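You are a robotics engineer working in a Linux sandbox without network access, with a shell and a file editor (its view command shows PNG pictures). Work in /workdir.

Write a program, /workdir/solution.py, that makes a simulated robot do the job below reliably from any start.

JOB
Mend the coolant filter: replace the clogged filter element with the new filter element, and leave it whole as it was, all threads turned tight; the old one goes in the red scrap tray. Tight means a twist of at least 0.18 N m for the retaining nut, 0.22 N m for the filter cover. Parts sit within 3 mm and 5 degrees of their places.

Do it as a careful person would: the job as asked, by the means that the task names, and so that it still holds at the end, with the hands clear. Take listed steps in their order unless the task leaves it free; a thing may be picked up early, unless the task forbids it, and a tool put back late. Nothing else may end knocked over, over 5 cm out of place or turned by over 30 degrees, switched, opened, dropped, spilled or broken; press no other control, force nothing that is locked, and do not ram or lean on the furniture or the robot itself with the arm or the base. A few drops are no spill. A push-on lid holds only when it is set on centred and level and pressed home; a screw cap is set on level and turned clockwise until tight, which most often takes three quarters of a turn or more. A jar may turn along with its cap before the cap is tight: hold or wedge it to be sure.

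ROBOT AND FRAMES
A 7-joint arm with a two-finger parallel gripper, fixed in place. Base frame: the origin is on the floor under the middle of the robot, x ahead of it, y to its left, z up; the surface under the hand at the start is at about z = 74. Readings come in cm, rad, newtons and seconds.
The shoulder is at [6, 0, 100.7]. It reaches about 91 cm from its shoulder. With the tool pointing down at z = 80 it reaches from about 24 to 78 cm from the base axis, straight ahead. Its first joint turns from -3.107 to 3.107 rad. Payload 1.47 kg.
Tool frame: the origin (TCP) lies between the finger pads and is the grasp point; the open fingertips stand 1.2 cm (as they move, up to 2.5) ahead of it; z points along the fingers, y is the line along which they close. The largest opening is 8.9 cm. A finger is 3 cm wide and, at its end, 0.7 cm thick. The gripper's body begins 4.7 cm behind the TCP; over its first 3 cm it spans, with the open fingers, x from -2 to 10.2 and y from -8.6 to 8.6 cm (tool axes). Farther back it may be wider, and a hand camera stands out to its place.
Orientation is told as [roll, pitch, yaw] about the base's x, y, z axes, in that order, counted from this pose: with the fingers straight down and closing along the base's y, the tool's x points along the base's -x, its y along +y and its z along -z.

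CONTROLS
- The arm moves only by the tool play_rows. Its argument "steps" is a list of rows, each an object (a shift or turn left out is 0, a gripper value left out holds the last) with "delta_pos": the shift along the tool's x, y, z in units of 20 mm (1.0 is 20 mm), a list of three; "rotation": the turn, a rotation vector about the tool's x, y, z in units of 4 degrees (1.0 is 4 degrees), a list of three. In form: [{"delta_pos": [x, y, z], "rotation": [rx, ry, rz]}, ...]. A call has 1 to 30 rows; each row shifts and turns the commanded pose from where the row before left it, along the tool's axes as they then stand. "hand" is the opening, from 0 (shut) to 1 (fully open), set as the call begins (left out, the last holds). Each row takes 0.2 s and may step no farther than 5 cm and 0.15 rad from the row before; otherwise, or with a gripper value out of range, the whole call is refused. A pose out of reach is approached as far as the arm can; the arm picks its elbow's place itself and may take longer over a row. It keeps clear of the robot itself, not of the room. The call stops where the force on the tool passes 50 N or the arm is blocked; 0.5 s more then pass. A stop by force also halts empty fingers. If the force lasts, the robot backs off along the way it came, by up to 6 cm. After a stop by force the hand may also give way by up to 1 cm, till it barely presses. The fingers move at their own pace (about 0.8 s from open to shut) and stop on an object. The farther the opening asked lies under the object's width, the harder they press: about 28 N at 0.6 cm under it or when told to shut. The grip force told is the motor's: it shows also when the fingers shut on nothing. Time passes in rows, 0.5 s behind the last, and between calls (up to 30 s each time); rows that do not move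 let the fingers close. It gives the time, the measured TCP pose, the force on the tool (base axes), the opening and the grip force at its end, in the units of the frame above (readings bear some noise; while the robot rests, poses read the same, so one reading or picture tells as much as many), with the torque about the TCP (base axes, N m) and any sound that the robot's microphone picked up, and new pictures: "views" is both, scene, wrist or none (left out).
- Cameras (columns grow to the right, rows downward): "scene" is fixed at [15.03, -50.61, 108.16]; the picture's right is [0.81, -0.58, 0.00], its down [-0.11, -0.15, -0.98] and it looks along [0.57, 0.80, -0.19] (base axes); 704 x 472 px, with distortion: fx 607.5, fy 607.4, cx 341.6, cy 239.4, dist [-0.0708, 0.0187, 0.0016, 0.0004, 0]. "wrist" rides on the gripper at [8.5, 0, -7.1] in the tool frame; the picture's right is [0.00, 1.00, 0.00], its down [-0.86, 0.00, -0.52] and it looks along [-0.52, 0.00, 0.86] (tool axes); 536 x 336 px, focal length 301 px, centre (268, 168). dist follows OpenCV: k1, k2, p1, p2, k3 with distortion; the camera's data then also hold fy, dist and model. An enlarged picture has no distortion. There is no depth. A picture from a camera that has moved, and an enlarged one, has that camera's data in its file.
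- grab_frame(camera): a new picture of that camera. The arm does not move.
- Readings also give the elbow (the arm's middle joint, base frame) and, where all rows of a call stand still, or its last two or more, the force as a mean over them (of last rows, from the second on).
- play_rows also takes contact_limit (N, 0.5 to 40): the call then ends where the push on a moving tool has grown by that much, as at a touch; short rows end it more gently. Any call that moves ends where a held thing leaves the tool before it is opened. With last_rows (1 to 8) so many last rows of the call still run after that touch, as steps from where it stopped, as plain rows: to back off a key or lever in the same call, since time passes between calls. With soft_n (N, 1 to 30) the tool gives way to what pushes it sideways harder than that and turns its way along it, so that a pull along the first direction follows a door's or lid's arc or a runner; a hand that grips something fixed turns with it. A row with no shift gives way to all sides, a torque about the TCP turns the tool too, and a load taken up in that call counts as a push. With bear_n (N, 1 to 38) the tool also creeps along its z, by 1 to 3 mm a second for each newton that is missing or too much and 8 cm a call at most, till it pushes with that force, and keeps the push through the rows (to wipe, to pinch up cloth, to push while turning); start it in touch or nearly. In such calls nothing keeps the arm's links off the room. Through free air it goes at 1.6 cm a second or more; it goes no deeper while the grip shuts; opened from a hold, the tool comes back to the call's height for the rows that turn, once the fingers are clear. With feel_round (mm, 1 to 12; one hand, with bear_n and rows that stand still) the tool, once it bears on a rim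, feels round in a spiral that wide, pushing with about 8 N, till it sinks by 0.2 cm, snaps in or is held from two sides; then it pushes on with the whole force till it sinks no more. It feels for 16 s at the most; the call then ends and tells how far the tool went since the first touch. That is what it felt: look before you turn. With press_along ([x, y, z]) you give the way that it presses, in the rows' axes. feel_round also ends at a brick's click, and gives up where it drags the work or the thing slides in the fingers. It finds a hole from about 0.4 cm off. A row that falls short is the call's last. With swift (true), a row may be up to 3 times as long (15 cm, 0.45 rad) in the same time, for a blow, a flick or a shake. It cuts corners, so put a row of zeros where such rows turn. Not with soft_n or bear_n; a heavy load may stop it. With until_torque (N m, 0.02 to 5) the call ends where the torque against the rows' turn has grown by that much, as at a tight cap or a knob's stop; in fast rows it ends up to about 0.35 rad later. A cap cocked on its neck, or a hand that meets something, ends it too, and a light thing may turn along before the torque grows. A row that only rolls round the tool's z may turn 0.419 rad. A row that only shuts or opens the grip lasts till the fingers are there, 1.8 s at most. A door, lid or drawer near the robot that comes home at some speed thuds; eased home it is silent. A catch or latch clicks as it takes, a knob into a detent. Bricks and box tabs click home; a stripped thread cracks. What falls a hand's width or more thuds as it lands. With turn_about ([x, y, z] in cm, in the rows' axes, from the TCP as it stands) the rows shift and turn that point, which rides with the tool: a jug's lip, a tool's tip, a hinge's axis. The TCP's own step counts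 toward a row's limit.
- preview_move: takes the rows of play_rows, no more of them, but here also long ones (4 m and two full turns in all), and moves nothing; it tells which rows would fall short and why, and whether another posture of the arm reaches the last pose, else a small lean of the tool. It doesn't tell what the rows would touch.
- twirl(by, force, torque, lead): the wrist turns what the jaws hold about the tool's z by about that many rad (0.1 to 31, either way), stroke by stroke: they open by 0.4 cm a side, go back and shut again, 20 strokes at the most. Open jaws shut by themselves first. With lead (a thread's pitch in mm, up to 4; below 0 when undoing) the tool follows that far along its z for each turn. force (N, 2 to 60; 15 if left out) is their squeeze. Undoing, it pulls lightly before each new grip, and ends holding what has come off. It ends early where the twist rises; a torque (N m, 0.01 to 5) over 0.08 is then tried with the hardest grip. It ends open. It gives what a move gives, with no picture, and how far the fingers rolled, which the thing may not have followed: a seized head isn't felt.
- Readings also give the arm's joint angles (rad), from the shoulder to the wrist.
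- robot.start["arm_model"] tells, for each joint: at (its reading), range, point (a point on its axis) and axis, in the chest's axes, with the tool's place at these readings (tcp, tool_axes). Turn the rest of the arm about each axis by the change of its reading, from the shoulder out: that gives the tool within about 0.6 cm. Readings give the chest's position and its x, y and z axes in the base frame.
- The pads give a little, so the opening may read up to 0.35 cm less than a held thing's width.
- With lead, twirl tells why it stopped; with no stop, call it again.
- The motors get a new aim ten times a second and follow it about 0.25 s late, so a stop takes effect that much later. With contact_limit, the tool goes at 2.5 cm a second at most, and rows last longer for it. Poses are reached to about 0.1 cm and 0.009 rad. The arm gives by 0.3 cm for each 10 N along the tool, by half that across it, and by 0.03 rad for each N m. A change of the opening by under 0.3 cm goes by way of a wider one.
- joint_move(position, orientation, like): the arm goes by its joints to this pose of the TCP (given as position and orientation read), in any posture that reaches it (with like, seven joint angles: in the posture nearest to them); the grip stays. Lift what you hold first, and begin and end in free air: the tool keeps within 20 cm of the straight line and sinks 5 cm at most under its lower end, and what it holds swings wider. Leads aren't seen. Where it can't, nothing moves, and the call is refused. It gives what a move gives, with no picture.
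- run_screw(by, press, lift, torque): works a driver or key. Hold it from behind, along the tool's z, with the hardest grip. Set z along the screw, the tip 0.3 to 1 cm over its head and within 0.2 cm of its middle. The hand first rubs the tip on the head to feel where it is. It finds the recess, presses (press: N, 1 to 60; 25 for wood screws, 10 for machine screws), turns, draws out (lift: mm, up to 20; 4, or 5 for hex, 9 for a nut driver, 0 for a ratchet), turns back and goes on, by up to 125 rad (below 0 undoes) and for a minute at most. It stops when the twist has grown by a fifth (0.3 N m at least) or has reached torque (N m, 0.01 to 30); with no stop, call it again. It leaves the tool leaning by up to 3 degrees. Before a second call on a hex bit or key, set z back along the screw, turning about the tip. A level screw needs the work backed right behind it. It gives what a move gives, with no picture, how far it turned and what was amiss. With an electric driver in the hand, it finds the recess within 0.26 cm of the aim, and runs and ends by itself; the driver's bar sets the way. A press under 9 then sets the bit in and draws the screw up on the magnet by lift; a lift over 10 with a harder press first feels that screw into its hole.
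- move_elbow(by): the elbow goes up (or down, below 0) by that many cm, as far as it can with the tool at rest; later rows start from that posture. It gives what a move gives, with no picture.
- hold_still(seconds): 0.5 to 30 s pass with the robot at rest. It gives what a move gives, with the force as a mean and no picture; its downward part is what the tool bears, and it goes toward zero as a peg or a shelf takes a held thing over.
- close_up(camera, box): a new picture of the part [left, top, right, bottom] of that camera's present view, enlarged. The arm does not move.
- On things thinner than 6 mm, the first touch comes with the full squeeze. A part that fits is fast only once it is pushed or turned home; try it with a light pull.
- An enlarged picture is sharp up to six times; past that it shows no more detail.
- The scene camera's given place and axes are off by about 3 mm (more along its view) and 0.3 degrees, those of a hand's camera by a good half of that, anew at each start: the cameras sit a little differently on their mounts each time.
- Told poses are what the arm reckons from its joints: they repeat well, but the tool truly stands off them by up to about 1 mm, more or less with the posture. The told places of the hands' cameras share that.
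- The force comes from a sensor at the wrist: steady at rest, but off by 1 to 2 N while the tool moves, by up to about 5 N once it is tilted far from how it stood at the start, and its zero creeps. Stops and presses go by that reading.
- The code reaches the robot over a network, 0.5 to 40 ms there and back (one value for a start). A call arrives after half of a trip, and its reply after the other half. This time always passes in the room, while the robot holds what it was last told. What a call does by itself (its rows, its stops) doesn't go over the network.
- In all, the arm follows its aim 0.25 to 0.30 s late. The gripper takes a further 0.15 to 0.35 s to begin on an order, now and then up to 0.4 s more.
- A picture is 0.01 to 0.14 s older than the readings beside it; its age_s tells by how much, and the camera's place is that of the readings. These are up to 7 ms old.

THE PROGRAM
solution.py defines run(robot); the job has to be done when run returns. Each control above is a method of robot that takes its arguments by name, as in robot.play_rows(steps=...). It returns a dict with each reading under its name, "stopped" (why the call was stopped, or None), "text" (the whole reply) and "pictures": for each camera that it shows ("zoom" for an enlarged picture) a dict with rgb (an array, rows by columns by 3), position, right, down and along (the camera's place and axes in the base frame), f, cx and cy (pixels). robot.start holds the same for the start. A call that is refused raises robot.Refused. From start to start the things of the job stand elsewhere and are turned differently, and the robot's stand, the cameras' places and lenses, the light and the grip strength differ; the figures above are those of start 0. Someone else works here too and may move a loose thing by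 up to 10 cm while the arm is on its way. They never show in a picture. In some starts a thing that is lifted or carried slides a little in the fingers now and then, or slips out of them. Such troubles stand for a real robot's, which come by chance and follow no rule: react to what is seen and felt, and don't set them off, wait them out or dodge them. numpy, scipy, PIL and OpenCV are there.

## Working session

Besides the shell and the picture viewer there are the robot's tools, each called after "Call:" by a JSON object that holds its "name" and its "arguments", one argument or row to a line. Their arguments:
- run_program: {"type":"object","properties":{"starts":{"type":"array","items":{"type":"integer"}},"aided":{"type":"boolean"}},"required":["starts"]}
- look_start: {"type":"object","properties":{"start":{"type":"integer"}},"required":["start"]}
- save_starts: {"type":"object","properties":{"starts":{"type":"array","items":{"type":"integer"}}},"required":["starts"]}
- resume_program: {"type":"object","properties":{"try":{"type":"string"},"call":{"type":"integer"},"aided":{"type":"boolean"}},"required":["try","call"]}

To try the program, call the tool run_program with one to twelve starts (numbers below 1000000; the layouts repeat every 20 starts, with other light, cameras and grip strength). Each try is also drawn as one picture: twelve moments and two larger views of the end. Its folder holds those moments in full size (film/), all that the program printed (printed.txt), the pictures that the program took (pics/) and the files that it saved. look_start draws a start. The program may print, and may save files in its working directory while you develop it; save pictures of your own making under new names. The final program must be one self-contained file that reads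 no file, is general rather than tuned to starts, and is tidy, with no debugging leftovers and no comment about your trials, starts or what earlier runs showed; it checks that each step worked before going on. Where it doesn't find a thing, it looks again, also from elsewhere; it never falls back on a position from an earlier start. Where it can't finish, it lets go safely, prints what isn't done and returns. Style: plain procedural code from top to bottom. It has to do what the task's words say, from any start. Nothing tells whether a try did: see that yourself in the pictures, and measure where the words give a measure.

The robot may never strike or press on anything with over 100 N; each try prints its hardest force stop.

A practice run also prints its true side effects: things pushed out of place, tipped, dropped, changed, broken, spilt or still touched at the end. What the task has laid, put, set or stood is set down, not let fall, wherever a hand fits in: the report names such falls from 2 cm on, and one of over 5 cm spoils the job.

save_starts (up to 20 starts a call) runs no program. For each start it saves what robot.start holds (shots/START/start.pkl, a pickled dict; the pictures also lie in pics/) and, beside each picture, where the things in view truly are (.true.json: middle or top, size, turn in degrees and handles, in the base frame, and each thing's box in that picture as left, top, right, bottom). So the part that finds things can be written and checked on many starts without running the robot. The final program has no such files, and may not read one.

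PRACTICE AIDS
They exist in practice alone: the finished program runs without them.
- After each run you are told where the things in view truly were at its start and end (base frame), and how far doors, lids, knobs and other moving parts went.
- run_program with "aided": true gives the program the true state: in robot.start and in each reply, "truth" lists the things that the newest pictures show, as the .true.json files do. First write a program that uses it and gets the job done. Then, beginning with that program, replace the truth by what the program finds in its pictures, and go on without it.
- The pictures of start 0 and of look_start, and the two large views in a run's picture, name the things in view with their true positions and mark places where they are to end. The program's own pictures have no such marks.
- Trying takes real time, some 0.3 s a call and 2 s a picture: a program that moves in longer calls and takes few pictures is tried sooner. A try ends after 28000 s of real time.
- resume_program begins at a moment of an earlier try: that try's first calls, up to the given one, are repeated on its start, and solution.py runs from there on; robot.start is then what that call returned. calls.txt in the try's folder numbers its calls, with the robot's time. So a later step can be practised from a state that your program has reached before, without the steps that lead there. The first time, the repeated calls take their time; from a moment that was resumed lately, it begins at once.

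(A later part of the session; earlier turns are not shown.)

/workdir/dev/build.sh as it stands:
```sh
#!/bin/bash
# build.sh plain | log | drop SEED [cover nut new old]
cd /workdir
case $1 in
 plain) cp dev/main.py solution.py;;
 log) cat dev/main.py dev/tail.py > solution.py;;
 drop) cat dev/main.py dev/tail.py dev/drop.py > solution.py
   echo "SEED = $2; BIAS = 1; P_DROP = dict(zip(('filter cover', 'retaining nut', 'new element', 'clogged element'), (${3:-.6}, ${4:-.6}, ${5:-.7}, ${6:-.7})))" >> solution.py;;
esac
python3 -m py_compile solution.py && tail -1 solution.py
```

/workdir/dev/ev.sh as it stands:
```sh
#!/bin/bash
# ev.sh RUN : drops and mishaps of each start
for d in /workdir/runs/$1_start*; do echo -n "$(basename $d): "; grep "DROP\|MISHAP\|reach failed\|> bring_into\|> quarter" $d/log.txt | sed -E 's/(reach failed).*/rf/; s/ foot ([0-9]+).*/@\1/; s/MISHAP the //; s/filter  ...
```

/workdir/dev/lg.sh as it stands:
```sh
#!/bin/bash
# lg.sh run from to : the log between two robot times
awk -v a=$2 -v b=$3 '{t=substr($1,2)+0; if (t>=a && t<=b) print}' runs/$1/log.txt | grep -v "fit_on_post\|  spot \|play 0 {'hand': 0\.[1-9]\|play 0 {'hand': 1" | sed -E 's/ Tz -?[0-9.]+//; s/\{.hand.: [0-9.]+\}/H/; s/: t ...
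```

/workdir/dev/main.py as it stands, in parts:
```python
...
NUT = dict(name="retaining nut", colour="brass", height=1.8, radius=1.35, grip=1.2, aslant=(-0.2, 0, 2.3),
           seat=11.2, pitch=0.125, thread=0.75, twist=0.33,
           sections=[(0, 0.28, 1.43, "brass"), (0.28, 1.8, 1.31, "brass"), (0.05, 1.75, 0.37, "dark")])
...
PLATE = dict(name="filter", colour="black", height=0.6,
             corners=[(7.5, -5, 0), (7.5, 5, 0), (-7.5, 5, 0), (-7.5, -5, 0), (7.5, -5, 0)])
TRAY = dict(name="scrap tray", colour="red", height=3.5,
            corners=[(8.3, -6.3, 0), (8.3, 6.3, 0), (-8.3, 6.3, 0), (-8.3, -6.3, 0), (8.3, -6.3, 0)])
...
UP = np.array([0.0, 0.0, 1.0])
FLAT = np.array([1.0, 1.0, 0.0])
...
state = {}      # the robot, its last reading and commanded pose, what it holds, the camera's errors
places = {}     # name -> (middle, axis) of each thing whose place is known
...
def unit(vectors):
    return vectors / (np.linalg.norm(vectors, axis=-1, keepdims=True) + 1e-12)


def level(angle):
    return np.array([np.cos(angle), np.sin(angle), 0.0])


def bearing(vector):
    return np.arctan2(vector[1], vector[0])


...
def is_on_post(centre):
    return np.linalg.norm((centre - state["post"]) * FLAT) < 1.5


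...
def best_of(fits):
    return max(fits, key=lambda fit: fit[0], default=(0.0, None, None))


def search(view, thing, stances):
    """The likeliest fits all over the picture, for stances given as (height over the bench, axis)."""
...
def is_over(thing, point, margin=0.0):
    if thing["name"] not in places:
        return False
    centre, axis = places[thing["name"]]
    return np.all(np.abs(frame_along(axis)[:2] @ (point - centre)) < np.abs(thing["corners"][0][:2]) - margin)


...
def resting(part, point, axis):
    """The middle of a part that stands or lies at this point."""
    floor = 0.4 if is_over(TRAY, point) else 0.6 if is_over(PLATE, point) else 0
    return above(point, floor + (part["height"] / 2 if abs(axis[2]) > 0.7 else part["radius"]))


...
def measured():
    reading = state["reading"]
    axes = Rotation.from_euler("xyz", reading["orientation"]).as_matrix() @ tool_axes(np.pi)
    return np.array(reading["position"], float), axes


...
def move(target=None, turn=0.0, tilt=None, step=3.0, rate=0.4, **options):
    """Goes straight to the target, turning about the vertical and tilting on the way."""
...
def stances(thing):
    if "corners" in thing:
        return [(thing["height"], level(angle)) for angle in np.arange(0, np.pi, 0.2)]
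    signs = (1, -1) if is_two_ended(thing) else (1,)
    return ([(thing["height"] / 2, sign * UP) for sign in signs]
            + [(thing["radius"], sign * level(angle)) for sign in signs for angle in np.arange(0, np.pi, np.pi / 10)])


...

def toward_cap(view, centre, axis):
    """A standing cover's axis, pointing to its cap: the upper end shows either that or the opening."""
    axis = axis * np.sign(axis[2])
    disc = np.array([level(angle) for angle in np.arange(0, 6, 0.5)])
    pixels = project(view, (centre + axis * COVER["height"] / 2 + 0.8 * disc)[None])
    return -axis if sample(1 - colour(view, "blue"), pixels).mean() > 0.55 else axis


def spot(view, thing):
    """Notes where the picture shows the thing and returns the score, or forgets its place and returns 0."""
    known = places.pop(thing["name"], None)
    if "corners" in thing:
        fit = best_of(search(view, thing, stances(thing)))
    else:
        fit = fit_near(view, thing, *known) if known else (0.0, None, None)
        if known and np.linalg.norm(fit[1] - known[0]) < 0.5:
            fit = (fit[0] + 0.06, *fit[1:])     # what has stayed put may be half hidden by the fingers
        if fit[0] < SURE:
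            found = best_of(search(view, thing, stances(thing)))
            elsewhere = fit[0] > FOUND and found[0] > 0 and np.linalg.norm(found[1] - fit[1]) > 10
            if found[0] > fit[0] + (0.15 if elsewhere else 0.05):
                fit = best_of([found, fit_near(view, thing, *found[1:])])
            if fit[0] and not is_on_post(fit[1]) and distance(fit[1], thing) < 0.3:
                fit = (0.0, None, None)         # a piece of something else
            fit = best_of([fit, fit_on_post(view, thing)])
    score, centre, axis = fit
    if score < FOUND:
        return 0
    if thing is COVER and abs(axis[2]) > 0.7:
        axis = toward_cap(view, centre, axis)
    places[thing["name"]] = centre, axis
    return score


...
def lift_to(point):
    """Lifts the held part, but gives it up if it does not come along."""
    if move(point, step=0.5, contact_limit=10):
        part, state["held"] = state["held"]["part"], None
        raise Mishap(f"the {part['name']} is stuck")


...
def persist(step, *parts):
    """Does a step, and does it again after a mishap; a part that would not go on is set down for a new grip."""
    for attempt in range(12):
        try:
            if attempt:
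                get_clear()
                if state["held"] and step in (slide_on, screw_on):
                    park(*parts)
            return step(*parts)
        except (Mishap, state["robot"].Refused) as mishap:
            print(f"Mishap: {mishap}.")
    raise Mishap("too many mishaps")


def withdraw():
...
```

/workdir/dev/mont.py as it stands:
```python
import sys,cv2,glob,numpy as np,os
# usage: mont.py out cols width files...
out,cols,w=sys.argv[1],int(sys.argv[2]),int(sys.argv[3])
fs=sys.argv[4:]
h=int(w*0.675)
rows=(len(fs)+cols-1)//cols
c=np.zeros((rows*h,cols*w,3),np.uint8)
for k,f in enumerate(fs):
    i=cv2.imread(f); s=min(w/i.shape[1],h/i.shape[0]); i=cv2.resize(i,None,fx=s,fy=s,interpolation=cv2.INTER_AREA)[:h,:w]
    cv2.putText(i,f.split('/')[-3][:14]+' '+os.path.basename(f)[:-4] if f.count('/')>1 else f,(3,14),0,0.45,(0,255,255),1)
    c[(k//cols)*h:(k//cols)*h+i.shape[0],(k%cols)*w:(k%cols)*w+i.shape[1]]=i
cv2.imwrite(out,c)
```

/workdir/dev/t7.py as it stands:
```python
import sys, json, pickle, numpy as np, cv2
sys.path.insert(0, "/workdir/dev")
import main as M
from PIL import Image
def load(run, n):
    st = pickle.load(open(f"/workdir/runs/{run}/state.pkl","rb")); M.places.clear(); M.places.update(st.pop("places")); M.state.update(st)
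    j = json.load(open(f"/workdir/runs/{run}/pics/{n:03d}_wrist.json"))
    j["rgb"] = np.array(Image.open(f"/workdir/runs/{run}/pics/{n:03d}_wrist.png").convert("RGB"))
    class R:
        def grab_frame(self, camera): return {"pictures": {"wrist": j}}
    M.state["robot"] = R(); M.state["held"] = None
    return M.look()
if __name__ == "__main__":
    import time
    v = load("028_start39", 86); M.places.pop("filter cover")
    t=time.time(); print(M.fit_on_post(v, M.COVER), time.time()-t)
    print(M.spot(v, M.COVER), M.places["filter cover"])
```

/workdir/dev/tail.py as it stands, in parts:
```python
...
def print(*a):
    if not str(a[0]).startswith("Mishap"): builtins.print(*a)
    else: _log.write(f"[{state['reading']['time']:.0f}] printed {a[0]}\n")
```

Call:
{"name": "run_program", "arguments": {
  "starts": [56,61,62,63,64,65,66,67]
}}

```text
start 56: the program ran to its end; ended at 539 s after 321 calls; force stops 0; side effects: none; picture: runs/034_start56/film.png
truly, at the start (base frame, cm): filter element middle [48.5, -8.1, 77.6], turned -86.0 degrees; retaining nut middle [57.0, 0.0, 86.1], turned -90.0 degrees; filter cover middle [57.0, 0.0, 83.5], turned -90.0 degrees; clogged filter element middle [57.0, 0.0, 81.6], turned -90.0 degrees; red scrap tray top [58.0, 28.0, 74.4], turned -90.0 degrees; scrap tray middle [58.0, 28.0, 75.7], turned -90.0 degrees
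truly, at the end (base frame, cm): filter element middle [48.5, -8.1, 77.6], turned -86.0 degrees; retaining nut middle [57.0, 0.0, 86.1], turned -90.0 degrees; filter cover middle [57.6, -13.2, 76.9], turned 21.0 degrees; clogged filter element middle [57.0, 0.0, 81.6], turned -90.0 degrees; red scrap tray top [58.0, 28.0, 74.4], turned -90.0 degrees; leaflet middle [78.1, -12.4, 87.3], turned -71.0 degrees
Stopped: too many mishaps. Not done: take the cover off; take the nut off; put the clogged element in the scrap tray; fit the new element; screw the nut tight; screw the cover tight.

start 61: the program ran to its end; ended at 691 s after 382 calls; force stops 0; side effects: none; picture: runs/034_start61/film.png
truly, at the start (base frame, cm): filter element middle [45.5, -13.7, 77.6], turned -73.0 degrees; retaining nut middle [57.0, 5.0, 86.1], turned -90.0 degrees; filter cover middle [57.0, 5.0, 83.5], turned -90.0 degrees; clogged filter element middle [57.0, 5.0, 81.6], turned -90.0 degrees; red scrap tray top [58.0, 33.0, 74.4], turned -90.0 degrees
truly, at the end (base frame, cm): filter element middle [57.0, 5.1, 81.6], turned -49.0 degrees; retaining nut middle [57.0, 5.0, 86.1], turned 23.0 degrees; filter cover middle [57.0, 5.0, 83.5], turned -161.0 degrees; clogged filter element middle [57.6, 32.6, 76.4], turned -145.0 degrees; red scrap tray top [58.0, 33.1, 74.4], turned -90.0 degrees; leaflet middle [83.4, 1.3, 87.3], turned -103.0 degrees; scrap tray middle [58.0, 33.1, 75.7], turned -90.0 degrees

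start 62: the program ran to its end; ended at 733 s after 403 calls; force stops 0; side effects: none; picture: runs/034_start62/film.png
truly, at the start (base frame, cm): filter element middle [66.2, 11.7, 77.6], turned 175.0 degrees; retaining nut middle [57.0, 10.0, 86.1], turned -90.0 degrees; filter cover middle [57.0, 10.0, 83.5], turned -90.0 degrees; clogged filter element middle [57.0, 10.0, 81.6], turned -90.0 degrees; red scrap tray top [58.0, 38.0, 74.4], turned -90.0 degrees
truly, at the end (base frame, cm): filter element middle [57.0, 10.1, 81.6], turned -151.0 degrees; retaining nut middle [57.0, 10.0, 86.1], turned 30.0 degrees; filter cover middle [57.0, 10.0, 83.5], turned -14.0 degrees; clogged filter element middle [58.0, 38.1, 76.4], turned -32.0 degrees; red scrap tray top [58.0, 38.0, 74.4], turned -90.0 degrees; leaflet middle [80.7, 6.2, 87.3], turned -91.0 degrees; scrap tray middle [58.0, 38.0, 75.7], turned -90.0 degrees

start 63: the program ran to its end; ended at 921 s after 518 calls; force stops 0; side effects: none; picture: runs/034_start63/film.png
truly, at the start (base frame, cm): filter element middle [54.3, -8.6, 77.6], turned 134.0 degrees; retaining nut middle [62.0, 0.0, 86.1], turned -90.0 degrees; filter cover middle [62.0, 0.0, 83.5], turned -90.0 degrees; clogged filter element middle [62.0, 0.0, 81.6], turned -90.0 degrees; red scrap tray top [63.0, 28.0, 74.4], turned -90.0 degrees
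truly, at the end (base frame, cm): filter element middle [62.0, 0.0, 81.6], turned -70.0 degrees; retaining nut middle [62.0, 0.0, 86.1], turned 28.0 degrees; filter cover middle [62.0, 0.0, 83.5], turned 2.0 degrees; clogged filter element middle [63.4, 28.7, 76.4], turned 34.0 degrees; red scrap tray top [63.0, 28.6, 74.4], turned -89.0 degrees; leaflet middle [89.7, 3.7, 87.3], turned -100.0 degrees; scrap tray middle [63.0, 28.6, 75.7], turned -89.0 degrees

start 64: the program ran to its end; ended at 6756 s after 4308 calls; force stops 0; side effects: filter cover on the floor; picture: runs/034_start64/film.png
truly, at the start (base frame, cm): filter element middle [44.1, -5.6, 77.6], turned -171.0 degrees; retaining nut middle [57.0, 0.0, 86.1], turned -90.0 degrees; filter cover middle [57.0, 0.0, 83.5], turned -90.0 degrees; clogged filter element middle [57.0, 0.0, 81.6], turned -90.0 degrees; red scrap tray top [58.0, 28.0, 74.4], turned -90.0 degrees; scrap tray middle [58.0, 28.0, 75.7], turned -90.0 degrees
truly, at the end (base frame, cm): filter element middle [57.0, 0.0, 81.6], turned -115.0 degrees; retaining nut middle [57.0, 0.0, 86.1], turned 125.0 degrees; clogged filter element middle [57.8, 28.2, 76.3], turned 149.0 degrees; red scrap tray top [58.0, 28.3, 74.4], turned -89.0 degrees; scrap tray middle [58.0, 28.3, 75.7], turned -89.0 degrees; leaflet middle [84.8, 5.2, 87.3], turned -98.0 degrees
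Stopped: too many mishaps. Not done: screw the cover tight.

start 65: the program ran to its end; ended at 1009 s after 559 calls; force stops 0; side effects: none; picture: runs/034_start65/film.png
truly, at the start (base frame, cm): filter element middle [54.0, -20.4, 77.6], turned 163.0 degrees; retaining nut middle [57.0, -10.0, 86.1], turned -90.0 degrees; filter cover middle [57.0, -10.0, 83.5], turned -90.0 degrees; clogged filter element middle [57.0, -10.0, 81.6], turned -90.0 degrees; red scrap tray top [58.0, 18.0, 74.4], turned -90.0 degrees; scrap tray middle [58.0, 18.0, 75.7], turned -90.0 degrees
truly, at the end (base frame, cm): filter element middle [57.0, -10.0, 81.6], turned -4.0 degrees; retaining nut middle [57.0, -10.0, 86.1], turned 16.0 degrees; filter cover middle [57.0, -10.0, 83.5], turned -99.0 degrees; clogged filter element middle [58.3, 17.8, 76.4], turned -31.0 degrees; red scrap tray top [58.0, 18.0, 74.4], turned -90.0 degrees; leaflet middle [85.5, -4.3, 87.3], turned -86.0 degrees; scrap tray middle [58.0, 18.0, 75.7], turned -90.0 degrees

start 66: the program ran to its end; ended at 1469 s after 1096 calls; force stops 0; side effects: filter nut on the floor; picture: runs/034_start66/film.png
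truly, at the start (base frame, cm): filter element middle [50.3, -17.0, 77.6], turned -80.0 degrees; retaining nut middle [62.0, 0.0, 86.1], turned -90.0 degrees; filter cover middle [62.0, 0.0, 83.5], turned -90.0 degrees; clogged filter element middle [62.0, 0.0, 81.6], turned -90.0 degrees; red scrap tray top [63.0, 28.0, 74.4], turned -90.0 degrees; leaflet middle [81.5, -8.9, 87.3], turned -77.0 degrees
truly, at the end (base frame, cm): filter element middle [50.3, -17.0, 77.6], turned -80.0 degrees; filter cover middle [63.0, -19.0, 79.5], turned -41.0 degrees; clogged filter element middle [62.0, 0.0, 81.6], turned -90.0 degrees; red scrap tray top [63.0, 28.0, 74.4], turned -90.0 degrees; scrap tray middle [63.0, 28.0, 75.7], turned -90.0 degrees
Stopped: too many mishaps. Not done: take the nut off; put the clogged element in the scrap tray; fit the new element; screw the nut tight; screw the cover tight.

start 67: the program ran to its end; ended at 1920 s after 1378 calls; force stops 0; side effects: none; picture: runs/034_start67/film.png
truly, at the start (base frame, cm): filter element middle [49.8, -27.7, 77.6], turned 45.0 degrees; retaining nut middle [57.0, 0.0, 86.1], turned -90.0 degrees; filter cover middle [57.0, 0.0, 83.5], turned -90.0 degrees; clogged filter element middle [57.0, 0.0, 81.6], turned -90.0 degrees; red scrap tray top [58.0, 28.0, 74.4], turned -90.0 degrees; leaflet middle [84.2, -0.9, 87.3], turned -78.0 degrees; scrap tray middle [58.0, 28.0, 75.7], turned -90.0 degrees
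truly, at the end (base frame, cm): filter element middle [49.8, -27.7, 77.6], turned 45.0 degrees; retaining nut middle [55.7, -4.0, 78.9], turned 26.0 degrees; filter cover middle [64.1, -17.0, 79.5], turned -2.0 degrees; clogged filter element middle [57.0, 0.0, 81.6], turned -90.0 degrees; red scrap tray top [58.0, 28.0, 74.4], turned -90.0 degrees; scrap tray middle [58.0, 28.0, 75.7], turned -90.0 degrees
Stopped: too many mishaps. Not done: take the nut off; put the clogged element in the scrap tray; fit the new element; screw the nut tight; screw the cover tight.
```

```bash
cd /workdir; dev/ev.sh 034 420
```

```text
034_start56: [123] DROP cover@8; [126] cover slipped; [160] cover is stuck; x11 [531] MISHAP too many mishaps; 

034_start61: [250] DROP clogged @6; [254] clogged  slipped; [498] DROP cover@12; [501] cover slipped; [535] quarter; [588] rf; 

034_start62: [245] DROP clogged @7; [248] clogged  slipped; [320] DROP new @15; [323] new  slipped; [365] quarter; [468] DROP nut@6; [471] nut slipped; 

034_start63: [123] DROP cover@7; [127] cover slipped; [161] quarter; [359] DROP clogged @13; [362] clogged  slipped; [433] DROP new @7; [436] new  slipped; [482] quarter; [732] DROP cover@15; [735] cover slipped; [768] quarter; 

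034_start64: [224] DROP nut@14; [228] nut slipped; [283] DROP clogged @13; [286] clogged  slipped; x2 [387] DROP new @14; [389] new  slipped; [551] quarter; [657] DROP nut@15; [660] nut slipped; [690] quarter; x2 [761] nut slipped; [802] quarter; x2 [1071] DROP cover@14; [1073] cover slipped; [1211] rf; x4 [1749] cover is nowhere to be seen; [1884] rf; x2 [2142] cover is nowhere to be seen; [2280] rf; x3 [2688] cover is nowhere t

034_start65: [121] DROP cover@16; [124] cover slipped; [149] arm was held up; [284] DROP nut@14; [288] nut slipped; x2 [383] DROP clogged @6; [386] clogged  slipped; x2 [490] DROP new @9; [493] new  slipped; [531] quarter; [567] new  slipped; [605] quarter; [660] new  slipped; [736] rf; [751] nut slipped; 

034_start66: [213] DROP nut@13; [216] nut slipped; [330] nut is nowhere to be seen; x11 [1464] MISHAP too many mishaps; 

034_start67: [120] DROP cover@14; [123] cover slipped; [154] quarter; [323] nut slipped; [354] DROP nut@10; [357] nut slipped; [474] nut is nowhere to be seen; [610] rf; [731] nut is nowhere to be seen; [862] rf; [978] nut is nowhere to be seen; x3 [1336] rf; [1454] nut is nowhere to be seen; x5 [1915] MISHAP too many mishaps; 
```

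```bash
cd /workdir; dev/lg.sh 034_start56 128 196 j | cut -c1-200 | grep -v "search\|play J" | head -36; grep -n "stuck" -B3 runs/034_start56/log.txt | tail -5 | cut -c1-250; tail -3 runs/034_start56/calls.txt | cut -c1-200
```

```text
[128] play 2 -> 56.31 -12.85 93.0 F -0.4 0.1 -0.4 op 8.55 j [-0.32 0.2 0.07 1.91 -0.01 1.03 -2.53] 
[129] play 1 -> 56.32 -12.85 92.98 F -0.4 0.2 -0.3 op 8.55 j [-0.32 0.2 0.07 1.91 -0.01 1.03 -2.53] 
[129] > park filter cover
[129] > find filter cover
[133] play 8 -> 51.93 -6.12 103.88 F -0.2 0.8 0.2 op 8.85 j [-0.26 -0.06 0.12 1.9 0. 1.3 -2.41] 
[133] fit_near v8 filter cover [ 58.1 -13.06 76.83] [-0.46 0.89 0. ] = (0.54,[ 58.08 -13.05 76.83],[-0.46 0.89 0. ])
[133] choose_grip filter cover 0 = (-1.09,0.0,5.8,8.2)
[141] play 4 -> 58.12 -13.06 103.99 F -0.1 0.6 -0.2 op 8.16 j [-0.34 0.2 0.1 1.59 -0.02 1.35 0.86] 
[148] play 30 {'cl': 5} -> 58.11 -13.06 89.19 F 0.1 0.4 -0.2 op 8.16 j [-0.38 0.3 0.14 1.89 -0.05 0.96 0.88] 
[149] play 5 {'cl': 5} -> 58.09 -13.07 86.76 F -0.1 0.5 -0.6 op 8.16 j [-0.37 0.33 0.14 1.92 -0.06 0.9 0.88] 
[149] fit_near v9 filter cover [ 58.1 -13.06 76.83] [-0.46 0.89 0. ] = (0.49,[ 58.11 -13.28 76.83],[ 0.47 -0.88 0. ])
[150] play 1 -> 58.07 -13.3 86.78 F 0.1 0.3 -0.5 op 8.16 j [-0.38 0.33 0.14 1.92 -0.06 0.9 0.87] 
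[153] play 10 {'cl': 2.5} -> 58.11 -13.29 81.96 F 0.0 0.4 -0.1 op 8.16 j [-0.37 0.41 0.13 1.95 -0.07 0.78 0.88] 
[153] fit_near v10 filter cover [ 58.11 -13.28 76.83] [ 0.47 -0.88 0. ] = (0.5,[ 58.1 -13.3 76.83],[ 0.47 -0.88 0. ])
[154] play 1 -> 58.11 -13.29 81.99 F -0.1 0.3 -0.1 op 8.16 j [-0.37 0.41 0.13 1.95 -0.07 0.78 0.88] 
[156] play 9 {'cl': 2.5} -> 58.11 -13.29 77.75 F 0.1 0.5 -0.4 op 8.16 j [-0.36 0.49 0.11 1.96 -0.08 0.68 0.89] 
[156] fit_near v11 filter cover [ 58.1 -13.3 76.83] [ 0.47 -0.88 0. ] = (0.44,[ 58.17 -13.25 76.83],[ 0.46 -0.89 0. ])
[158] play 0 H -> 58.12 -13.29 77.76 F -0.1 0.6 -0.2 op 5.64 j [-0.36 0.49 0.11 1.97 -0.08 0.68 0.89] 
[158] close_on filter cover 5.8 = True
[160] play 6 {'cl': 10} -> 58.18 -13.29 78.83 F 1.7 -0.4 -1.5 op 5.61 j [-0.35 0.47 0.11 1.96 -0.08 0.71 0.89] st 5 
[160] MISHAP the filter cover is stuck
[160] printed Mishap: the filter cover is stuck.
[160] > get_clear
[164] play 12 -> 58.1 -13.27 89.94 F 0.1 0.2 -0.4 op 7.59 j [-0.36 0.3 0.12 1.87 -0.04 0.99 0.86] 
[165] play 1 -> 58.11 -13.27 89.93 F -0.1 0.3 -0.6 op 7.59 j [-0.36 0.3 0.12 1.87 -0.04 0.99 0.86] 
[165] > park filter cover
[165] > find filter cover
[168] play 5 -> 58.15 -13.33 104.21 F -0.3 0.2 -0.7 op 8.88 j [-0.35 0.21 0.11 1.57 -0.02 1.37 0.84] 
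[171] play 4 -> 51.11 -17.05 104.19 F -0.7 0.9 -0.4 op 8.88 j [-0.27 0.01 -0.09 1.82 0. 1.32 2.4 ] 
[172] play 1 {'cl': 5} -> 51.15 -17.11 103.9 F -0.2 0.2 -0.1 op 8.88 j [-0.27 0.01 -0.09 1.82 0. 1.31 2.4 ] 
[172] fit_near v12 filter cover [ 58.33 -13.29 76.83] [ 0.44 -0.9 0. ] = (0.53,[ 58.33 -13.29 76.83],[ 0.44 -0.9 0. ])
[172] choose_grip filter cover 0 = (-1.11,0.0,5.8,8.2)
[179] play 4 -> 58.34 -13.36 103.95 F 0.0 0.6 -0.6 op 8.19 j [-0.29 0.21 0.05 1.57 -0.01 1.36 0.87] 
[185] play 30 {'cl': 5} -> 58.32 -13.26 89.22 F 0.0 0.4 -0.4 op 8.19 j [-0.28 0.3 0.04 1.87 -0.01 0.96 0.88] 
[187] play 5 {'cl': 5} -> 58.31 -13.26 86.74 F 0.1 0.8 -0.4 op 8.19 j [-0.28 0.34 0.03 1.9 -0.02 0.9 0.88] 
[187] fit_near v13 filter cover [ 58.33 -13.29 76.83] [ 0.44 -0.9 0. ] = (0.52,[ 58.15 -13.28 76.83],[ 0.45 -0.89 0. ])
476-[530]      play 0 {'hand': 0.0} -> 57.55 -13.12 77.74 F 0.4 0.2 0.1 Tz -0.01 op 5.55 j [-0.15  0.48 -0.11  1.99  0.08  0.68  0.89]  
477-[530]   close_on filter cover 5.8 = True
478-[531]      play 6 {'contact_limit': 10} -> 57.63 -13.07 78.14 F 1.0 0.5 -2.1 Tz -0.03 op 5.55 j [-0.15  0.48 -0.11  1.98  0.08  0.69  0.89] stopped in row 3: the force on the tool  
479:[531] MISHAP the filter cover is stuck
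480:[531] printed Mishap: the filter cover is stuck.
319 535.8 s play_rows
320 537.4 s play_rows
321 538.5 s play_rows
```

```bash
cd /workdir; python3 dev/mont.py dev/m.png 3 480 $(ls runs/034_start56/pics/*_wrist.png | sed -n '10p;14p') $(ls runs/034_start67/pics/*_wrist.png | sed -n '27p'); grep "search v2[3-6]" runs/034_start67/log.txt | cut -c1-100; ls runs/034_start67/pics/*_wrist.png | sed -n '24,32p' | xargs -n1 basename | paste -sd' '
```

```text
[393]   search v23 retaining nut (0.18,[56.73  6.84 75.35],[-0.36  0.93  0.  ])
[398]   search v24 retaining nut (0.27,[54.53 -5.48 74.9 ],[0. 0. 1.])
[404]   search v25 retaining nut (0.17,[58.23  6.35 75.35],[ 1.   -0.09  0.  ])
[407]   search v26 retaining nut (0.18,[55.78  6.53 75.35],[0.01 1.   0.  ])
[1627]   search v230 retaining nut (0.16,[55.91  8.3  75.35],[-0.25  0.97  0.  ])
[1635]   search v231 retaining nut (0.16,[54.62 -7.82 75.35],[ 0.66 -0.76  0.  ])
[1642]   search v232 retaining nut (0.13,[60.11  5.61 75.35],[1.   0.07 0.  ])
[1647]   search v233 retaining nut (0.11,[ 48.44 -29.77  75.35],[-0.58 -0.81  0.  ])
[1653]   search v234 retaining nut (0.15,[ 8.86  4.87 75.35],[0.48 0.87 0.  ])
[1658]   search v235 retaining nut (0.23,[57.05 -5.97 75.35],[-0.83 -0.56  0.  ])
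[1664]   search v236 retaining nut (0.05,[54.41 -0.84 75.35],[-1.    0.09  0.  ])
[1670]   search v237 retaining nut (0.0,None,None)
[1676]   search v238 retaining nut (0.0,None,None)
[1680]   search v239 retaining nut (0.03,[53.23 -8.45 75.35],[ 0.15 -0.99  0.  ])
[1686]   search v240 retaining nut (0.07,[58.7   6.   75.35],[ 0.01 -1.    0.  ])
[1692]   search v241 retaining nut (0.29,[57.79  6.21 75.35],[0.93 0.36 0.  ])
[1698]   search v242 retaining nut (0.03,[51.87 -0.7  75.35],[1. 0. 0.])
[1705]   search v243 retaining nut (0.08,[61.01  2.65 75.35],[-1.   -0.02  0.  ])
[1711]   search v244 retaining nut (0.0,None,None)
[1714]   search v245 retaining nut (0.2,[58.42  6.64 75.35],[ 1.   -0.07  0.  ])
[1720]   search v246 retaining nut (0.2,[56.36  6.98 74.9 ],[ 0.  0. -1.])
[1725]   search v247 retaining nut (0.28,[54.6  -5.53 74.9 ],[0. 0. 1.])
[1731]   search v248 retaining nut (0.15,[58.13  6.27 75.35],[-0.94  0.35  0.  ])
[1734]   search v249 retaining nut (0.18,[55.88  6.53 75.35],[0.02 1.   0.  ])
[1742]   search v250 retaining nut (0.13,[54.52 -7.89 75.35],[ 0.66 -0.75  0.  ])
[1750]   search v251 retaining nut (0.16,[56.07  8.2  75.35],[-0.09  1.    0.  ])
[1758]   search v252 retaining nut (0.1,[58.59  7.7  75.35],[0.9  0.44 0.  ])
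[1761]   search v253 retaining nut (0.05,[54.57 -0.76 75.35],[-0.96  0.28  0.  ])
[1766]   search v254 retaining nut (0.25,[56.87 -5.98 75.35],[-0.87 -0.49  0.  ])
[1772]   search v255 retaining nut (0.15,[ 8.78  4.87 75.35],[0.51 0.86 0.  ])
[1778]   search v256 retaining nut (0.11,[ 48.31 -29.66  75.35],[-0.64 -0.77  0.  ])
[1784]   search v257 retaining nut (0.24,[57.67  6.29 75.35],[-0.21  0.98  0.  ])
[1790]   search v258 retaining nut (0.1,[54.75 -8.36 75.35],[-1.    0.03  0.  ])
[1795]   search v259 retaining nut (0.16,[56.47  6.23 75.35],[-0.24 -0.97  0.  ])
[1801]   search v260 retaining nut (0.0,None,None)
[1807]   search v261 retaining nut (0.0,None,None)
[1813]   search v262 retaining nut (0.08,[60.99  3.4  75.35],[-1.   -0.05  0.  ])
[1819]   search v263 retaining nut (0.02,[51.43 -2.42 75.35],[0.88 0.48 0.  ])
[1826]   search v264 retaining nut (0.32,[57.62  6.2  75.35],[0.97 0.23 0.  ])
[1830]   search v265 retaining nut (0.16,[58.27  5.62 75.35],[-0.99  0.11  0.  ])
[1836]   search v266 retaining nut (0.28,[54.67 -5.53 75.35],[-0.08 -1.    0.  ])
[1840]   search v267 retaining nut (0.22,[56.05  6.75 75.35],[-0.99 -0.12  0.  ])
[1846]   search v268 retaining nut (0.35,[57.3   6.64 75.35],[ 1.   -0.08  0.  ])
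[1849]   search v269 retaining nut (0.1,[58.57  7.65 75.35],[0.88 0.47 0.  ])
1053_wrist.png 1058_wrist.png 105_wrist.png 1062_wrist.png 1067_wrist.png 1069_wrist.png 1074_wrist.png 1078_wrist.png 1083_wrist.png
```

View /workdir/dev/m.png

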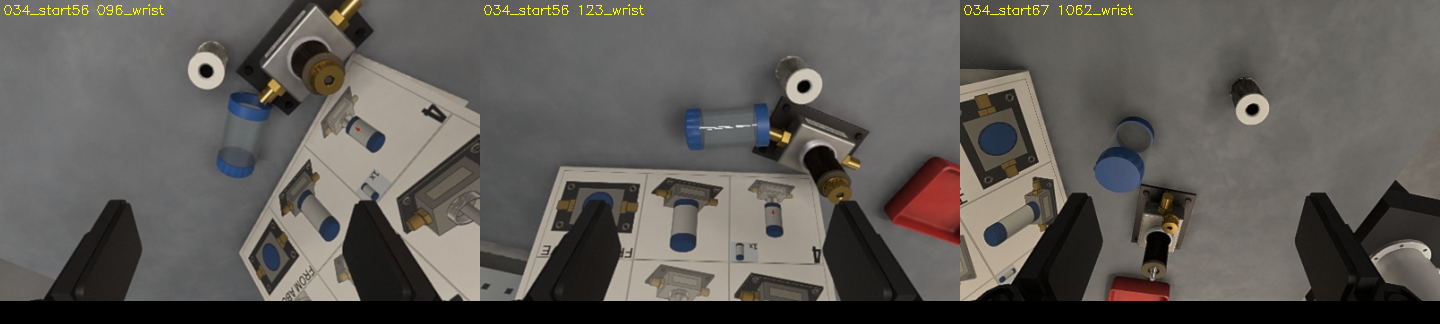

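```bash
cd /workdir; python3 - <<'EOF'
s = open("dev/main.py").read()
def rep(a, b):
    global s
    assert s.count(a) == 1, (s.count(a), a)
    s = s.replace(a, b)

rep('''TRAY = dict(name="scrap tray"''', '''BLOCK = dict(PLATE, height=4.0, corners=[(4.7, 3.6, 0)])
TRAY = dict(name="scrap tray"''')
rep('''    floor = 0.4 if is_over(TRAY, point) else 0.6 if is_over(PLATE, point) else 0
''', '''    floor = next((height for thing, height in ((TRAY, 0.4), (BLOCK, 4.0), (PLATE, 0.6)) if is_over(thing, point)), 0)
''')
rep('''def toward_cap(''', '''def fit_on_block(view, part):
    """The best fit of a part that rests on the filter's block, beside the neck."""
    fits = search(view, part, [(BLOCK["height"] + height, axis) for height, axis in stances(part)])
    return best_of(fit for fit in fits if is_over(BLOCK, fit[1]))


def toward_cap(''')
rep('''            found = best_of(search(view, thing, stances(thing)))
            elsewhere''', '''            found = best_of(search(view, thing, stances(thing)))
            if thing is NUT:
                found = best_of([found, fit_on_block(view, thing)])
            elsewhere''')
rep('''    """Lifts the held part, but gives it up if it does not come along."""
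    if move(point, step=0.5, contact_limit=10):
''', '''    """Lifts the held part. One that hooks on the filter is drawn away from it first, or else given up."""
    stuck = move(point, step=0.5, contact_limit=10)
    if stuck and not is_on_post(point):
        away = 3 * unit((point - state["post"]) * FLAT)
        stuck = any(move(target + away, step=0.5, contact_limit=10) for target in (state["position"] - UP * 0.3, point))
    if stuck:
''')
rep('''    for attempt in range(12):
        try:''', '''    deadline = state["reading"]["time"] + 1200
    for attempt in range(12):
        try:''')
rep('''            print(f"Mishap: {mishap}.")
''', '''            print(f"Mishap: {mishap}.")
        if state["reading"]["time"] > deadline:
            break
''')
open("dev/main.py","w").write(s)
EOF
cat > dev/t8.py <<'EOF'
from t7 import *
np.set_printoptions(precision=2, suppress=True)
for n in (1053,1058,1062,1067,1069,1074,1078,1083):
    v = load("034_start67", n); M.places.pop("retaining nut"); M.places.pop("filter cover")
    print(n, round(M.spot(v, M.NUT),2), M.places.get("retaining nut"))
EOF
python3 dev/t8.py; dev/build.sh drop 1; grep -n "DROP" runs/034_start56/log.txt runs/034_start67/log.txt; awk '$2>=126 && $2<=130' runs/034_start56/calls.txt | head -4
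```

```text
1053 0 None
1058 0 None
1062 0.43 (array([57.36, -9.28, 79.35]), array([-1.  ,  0.02,  0.  ]))
1067 0.47 (array([55.76, -4.1 , 78.9 ]), array([0., 0., 1.]))
1069 0 None
1074 0 None
1078 0 None
1083 0 None
SEED = 1; BIAS = 1; P_DROP = dict(zip(('filter cover', 'retaining nut', 'new element', 'clogged element'), (.6, .6, .7, .7)))
runs/034_start56/log.txt:87:[123] DROP filter cover foot 8.75 [-0.44 -8.42 18.62]
runs/034_start67/log.txt:86:[120] DROP filter cover foot 14.3 [ 2.16 -5.23 24.14]
runs/034_start67/log.txt:271:[354] DROP retaining nut foot 10.76 [-2.15 -6.43 13.67]
71 126.3 s play_rows
72 127.5 s play_rows
73 128.4 s play_rows
74 129.2 s play_rows
```

```bash
cd /workdir; python3 - <<'EOF'
s = open("dev/main.py").read()
a = '''    floor = next((height for thing, height in ((TRAY, 0.4), (BLOCK, 4.0), (PLATE, 0.6)) if is_over(thing, point)), 0)
'''
assert a in s
s = s.replace(a, '''    floor = 0.4 if is_over(TRAY, point) else PLATE["height"] if is_over(PLATE, point) else 0
    if is_over(BLOCK, point) and point[2] > state["bench"] + BLOCK["height"]:
        floor = BLOCK["height"]
''')
open("dev/main.py","w").write(s)
EOF
python3 dev/t8.py; dev/build.sh log; awk '$2>=357 && $2<=359' runs/034_start67/calls.txt | head -3
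```

```text
1053 0 None
1058 0 None
1062 0 None
1067 0.47 (array([55.76, -4.1 , 78.9 ]), array([0., 0., 1.]))
1069 0 None
1074 0 None
1078 0 None
1083 0 None
    else: _log.write(f"[{state['reading']['time']:.0f}] printed {a[0]}\n")
207 358.1 s play_rows
```

```bash
cd /workdir; cat > dev/resume.sh <<'EOF'
#!/bin/bash
# resume.sh RUN 'python statements'  : build for resume_program, with the survey's result of that run
cd /workdir; cat dev/main.py dev/tail.py > solution.py
cat >> solution.py <<PY

import base64
def run(robot):
    st = pickle.loads(base64.b64decode("$(base64 -w0 runs/$1/state.pkl)"))
    places.update(st.pop("places"))
    state.update(st, robot=robot, reading=robot.start, held=None, tilt=0.0, random=np.random.default_rng(0))
    state["position"], state["axes"] = measured()
    plate = places["filter"][1]
    state["rearward"] = level(bearing(plate * np.sign(np.cross(plate, state["post"])[2])) + np.pi / 2)
    $2
PY
python3 -m py_compile solution.py && echo built
EOF
chmod +x dev/resume.sh; dev/resume.sh 034_start56 'places.pop("filter cover"); get_clear(); persist(park, COVER)'
```

```text
built
```

Call:
{"name": "resume_program", "arguments": {
  "try": "034_start56",
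  "call": 71
}}

```text
start 56: the program ran to its end; ended at 234 s after 65 calls; force stops 0; side effects: none; picture: runs/035_start56/film.png
truly, at the start (base frame, cm): filter element middle [48.5, -8.1, 77.6], turned -86.0 degrees; retaining nut middle [57.0, 0.0, 86.1], turned -90.0 degrees; filter cover middle [57.0, 0.0, 83.5], turned -90.0 degrees; clogged filter element middle [57.0, 0.0, 81.6], turned -90.0 degrees; red scrap tray top [58.0, 28.0, 74.4], turned -90.0 degrees; scrap tray middle [58.0, 28.0, 75.7], turned -90.0 degrees
truly, at the end (base frame, cm): filter element middle [48.5, -8.1, 77.6], turned -86.0 degrees; retaining nut middle [57.0, 0.0, 86.1], turned -90.0 degrees; filter cover middle [56.0, -19.0, 79.5], turned 108.0 degrees; clogged filter element middle [57.0, 0.0, 81.6], turned -90.0 degrees; red scrap tray top [58.0, 28.0, 74.4], turned -90.0 degrees; leaflet middle [78.1, -12.4, 87.3], turned -71.0 degrees
```

```bash
cd /workdir; dev/resume.sh 034_start67 'places.pop("retaining nut"); places["filter cover"] = (np.array([64.1,-17,79.5]), UP); get_clear(); persist(park, NUT)'
```

```text
built
```

Call:
{"name": "resume_program", "arguments": {
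  "try": "034_start67",
  "call": 207
}}

```text
start 67: the program ran to its end; ended at 402 s after 25 calls; force stops 0; side effects: none; picture: runs/036_start67/film.png
truly, at the start (base frame, cm): filter element middle [49.8, -27.7, 77.6], turned 45.0 degrees; retaining nut middle [57.0, 0.0, 86.1], turned -90.0 degrees; filter cover middle [57.0, 0.0, 83.5], turned -90.0 degrees; clogged filter element middle [57.0, 0.0, 81.6], turned -90.0 degrees; red scrap tray top [58.0, 28.0, 74.4], turned -90.0 degrees; leaflet middle [84.2, -0.9, 87.3], turned -78.0 degrees; scrap tray middle [58.0, 28.0, 75.7], turned -90.0 degrees
truly, at the end (base frame, cm): filter element middle [49.8, -27.7, 77.6], turned 45.0 degrees; retaining nut middle [52.0, -15.0, 74.9], turned 12.0 degrees; filter cover middle [64.1, -17.0, 79.5], turned -2.0 degrees; clogged filter element middle [57.0, 0.0, 81.6], turned -90.0 degrees; leaflet middle [84.2, -0.9, 87.3], turned -78.0 degrees; scrap tray middle [58.0, 28.0, 75.7], turned -90.0 degrees
```

```bash
cd /workdir; ls runs | tail -2; dev/ev.sh 035; dev/ev.sh 036
```

```text
035_start56
036_start67
035_start56: [165] quarter; 

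036_start67: 
```

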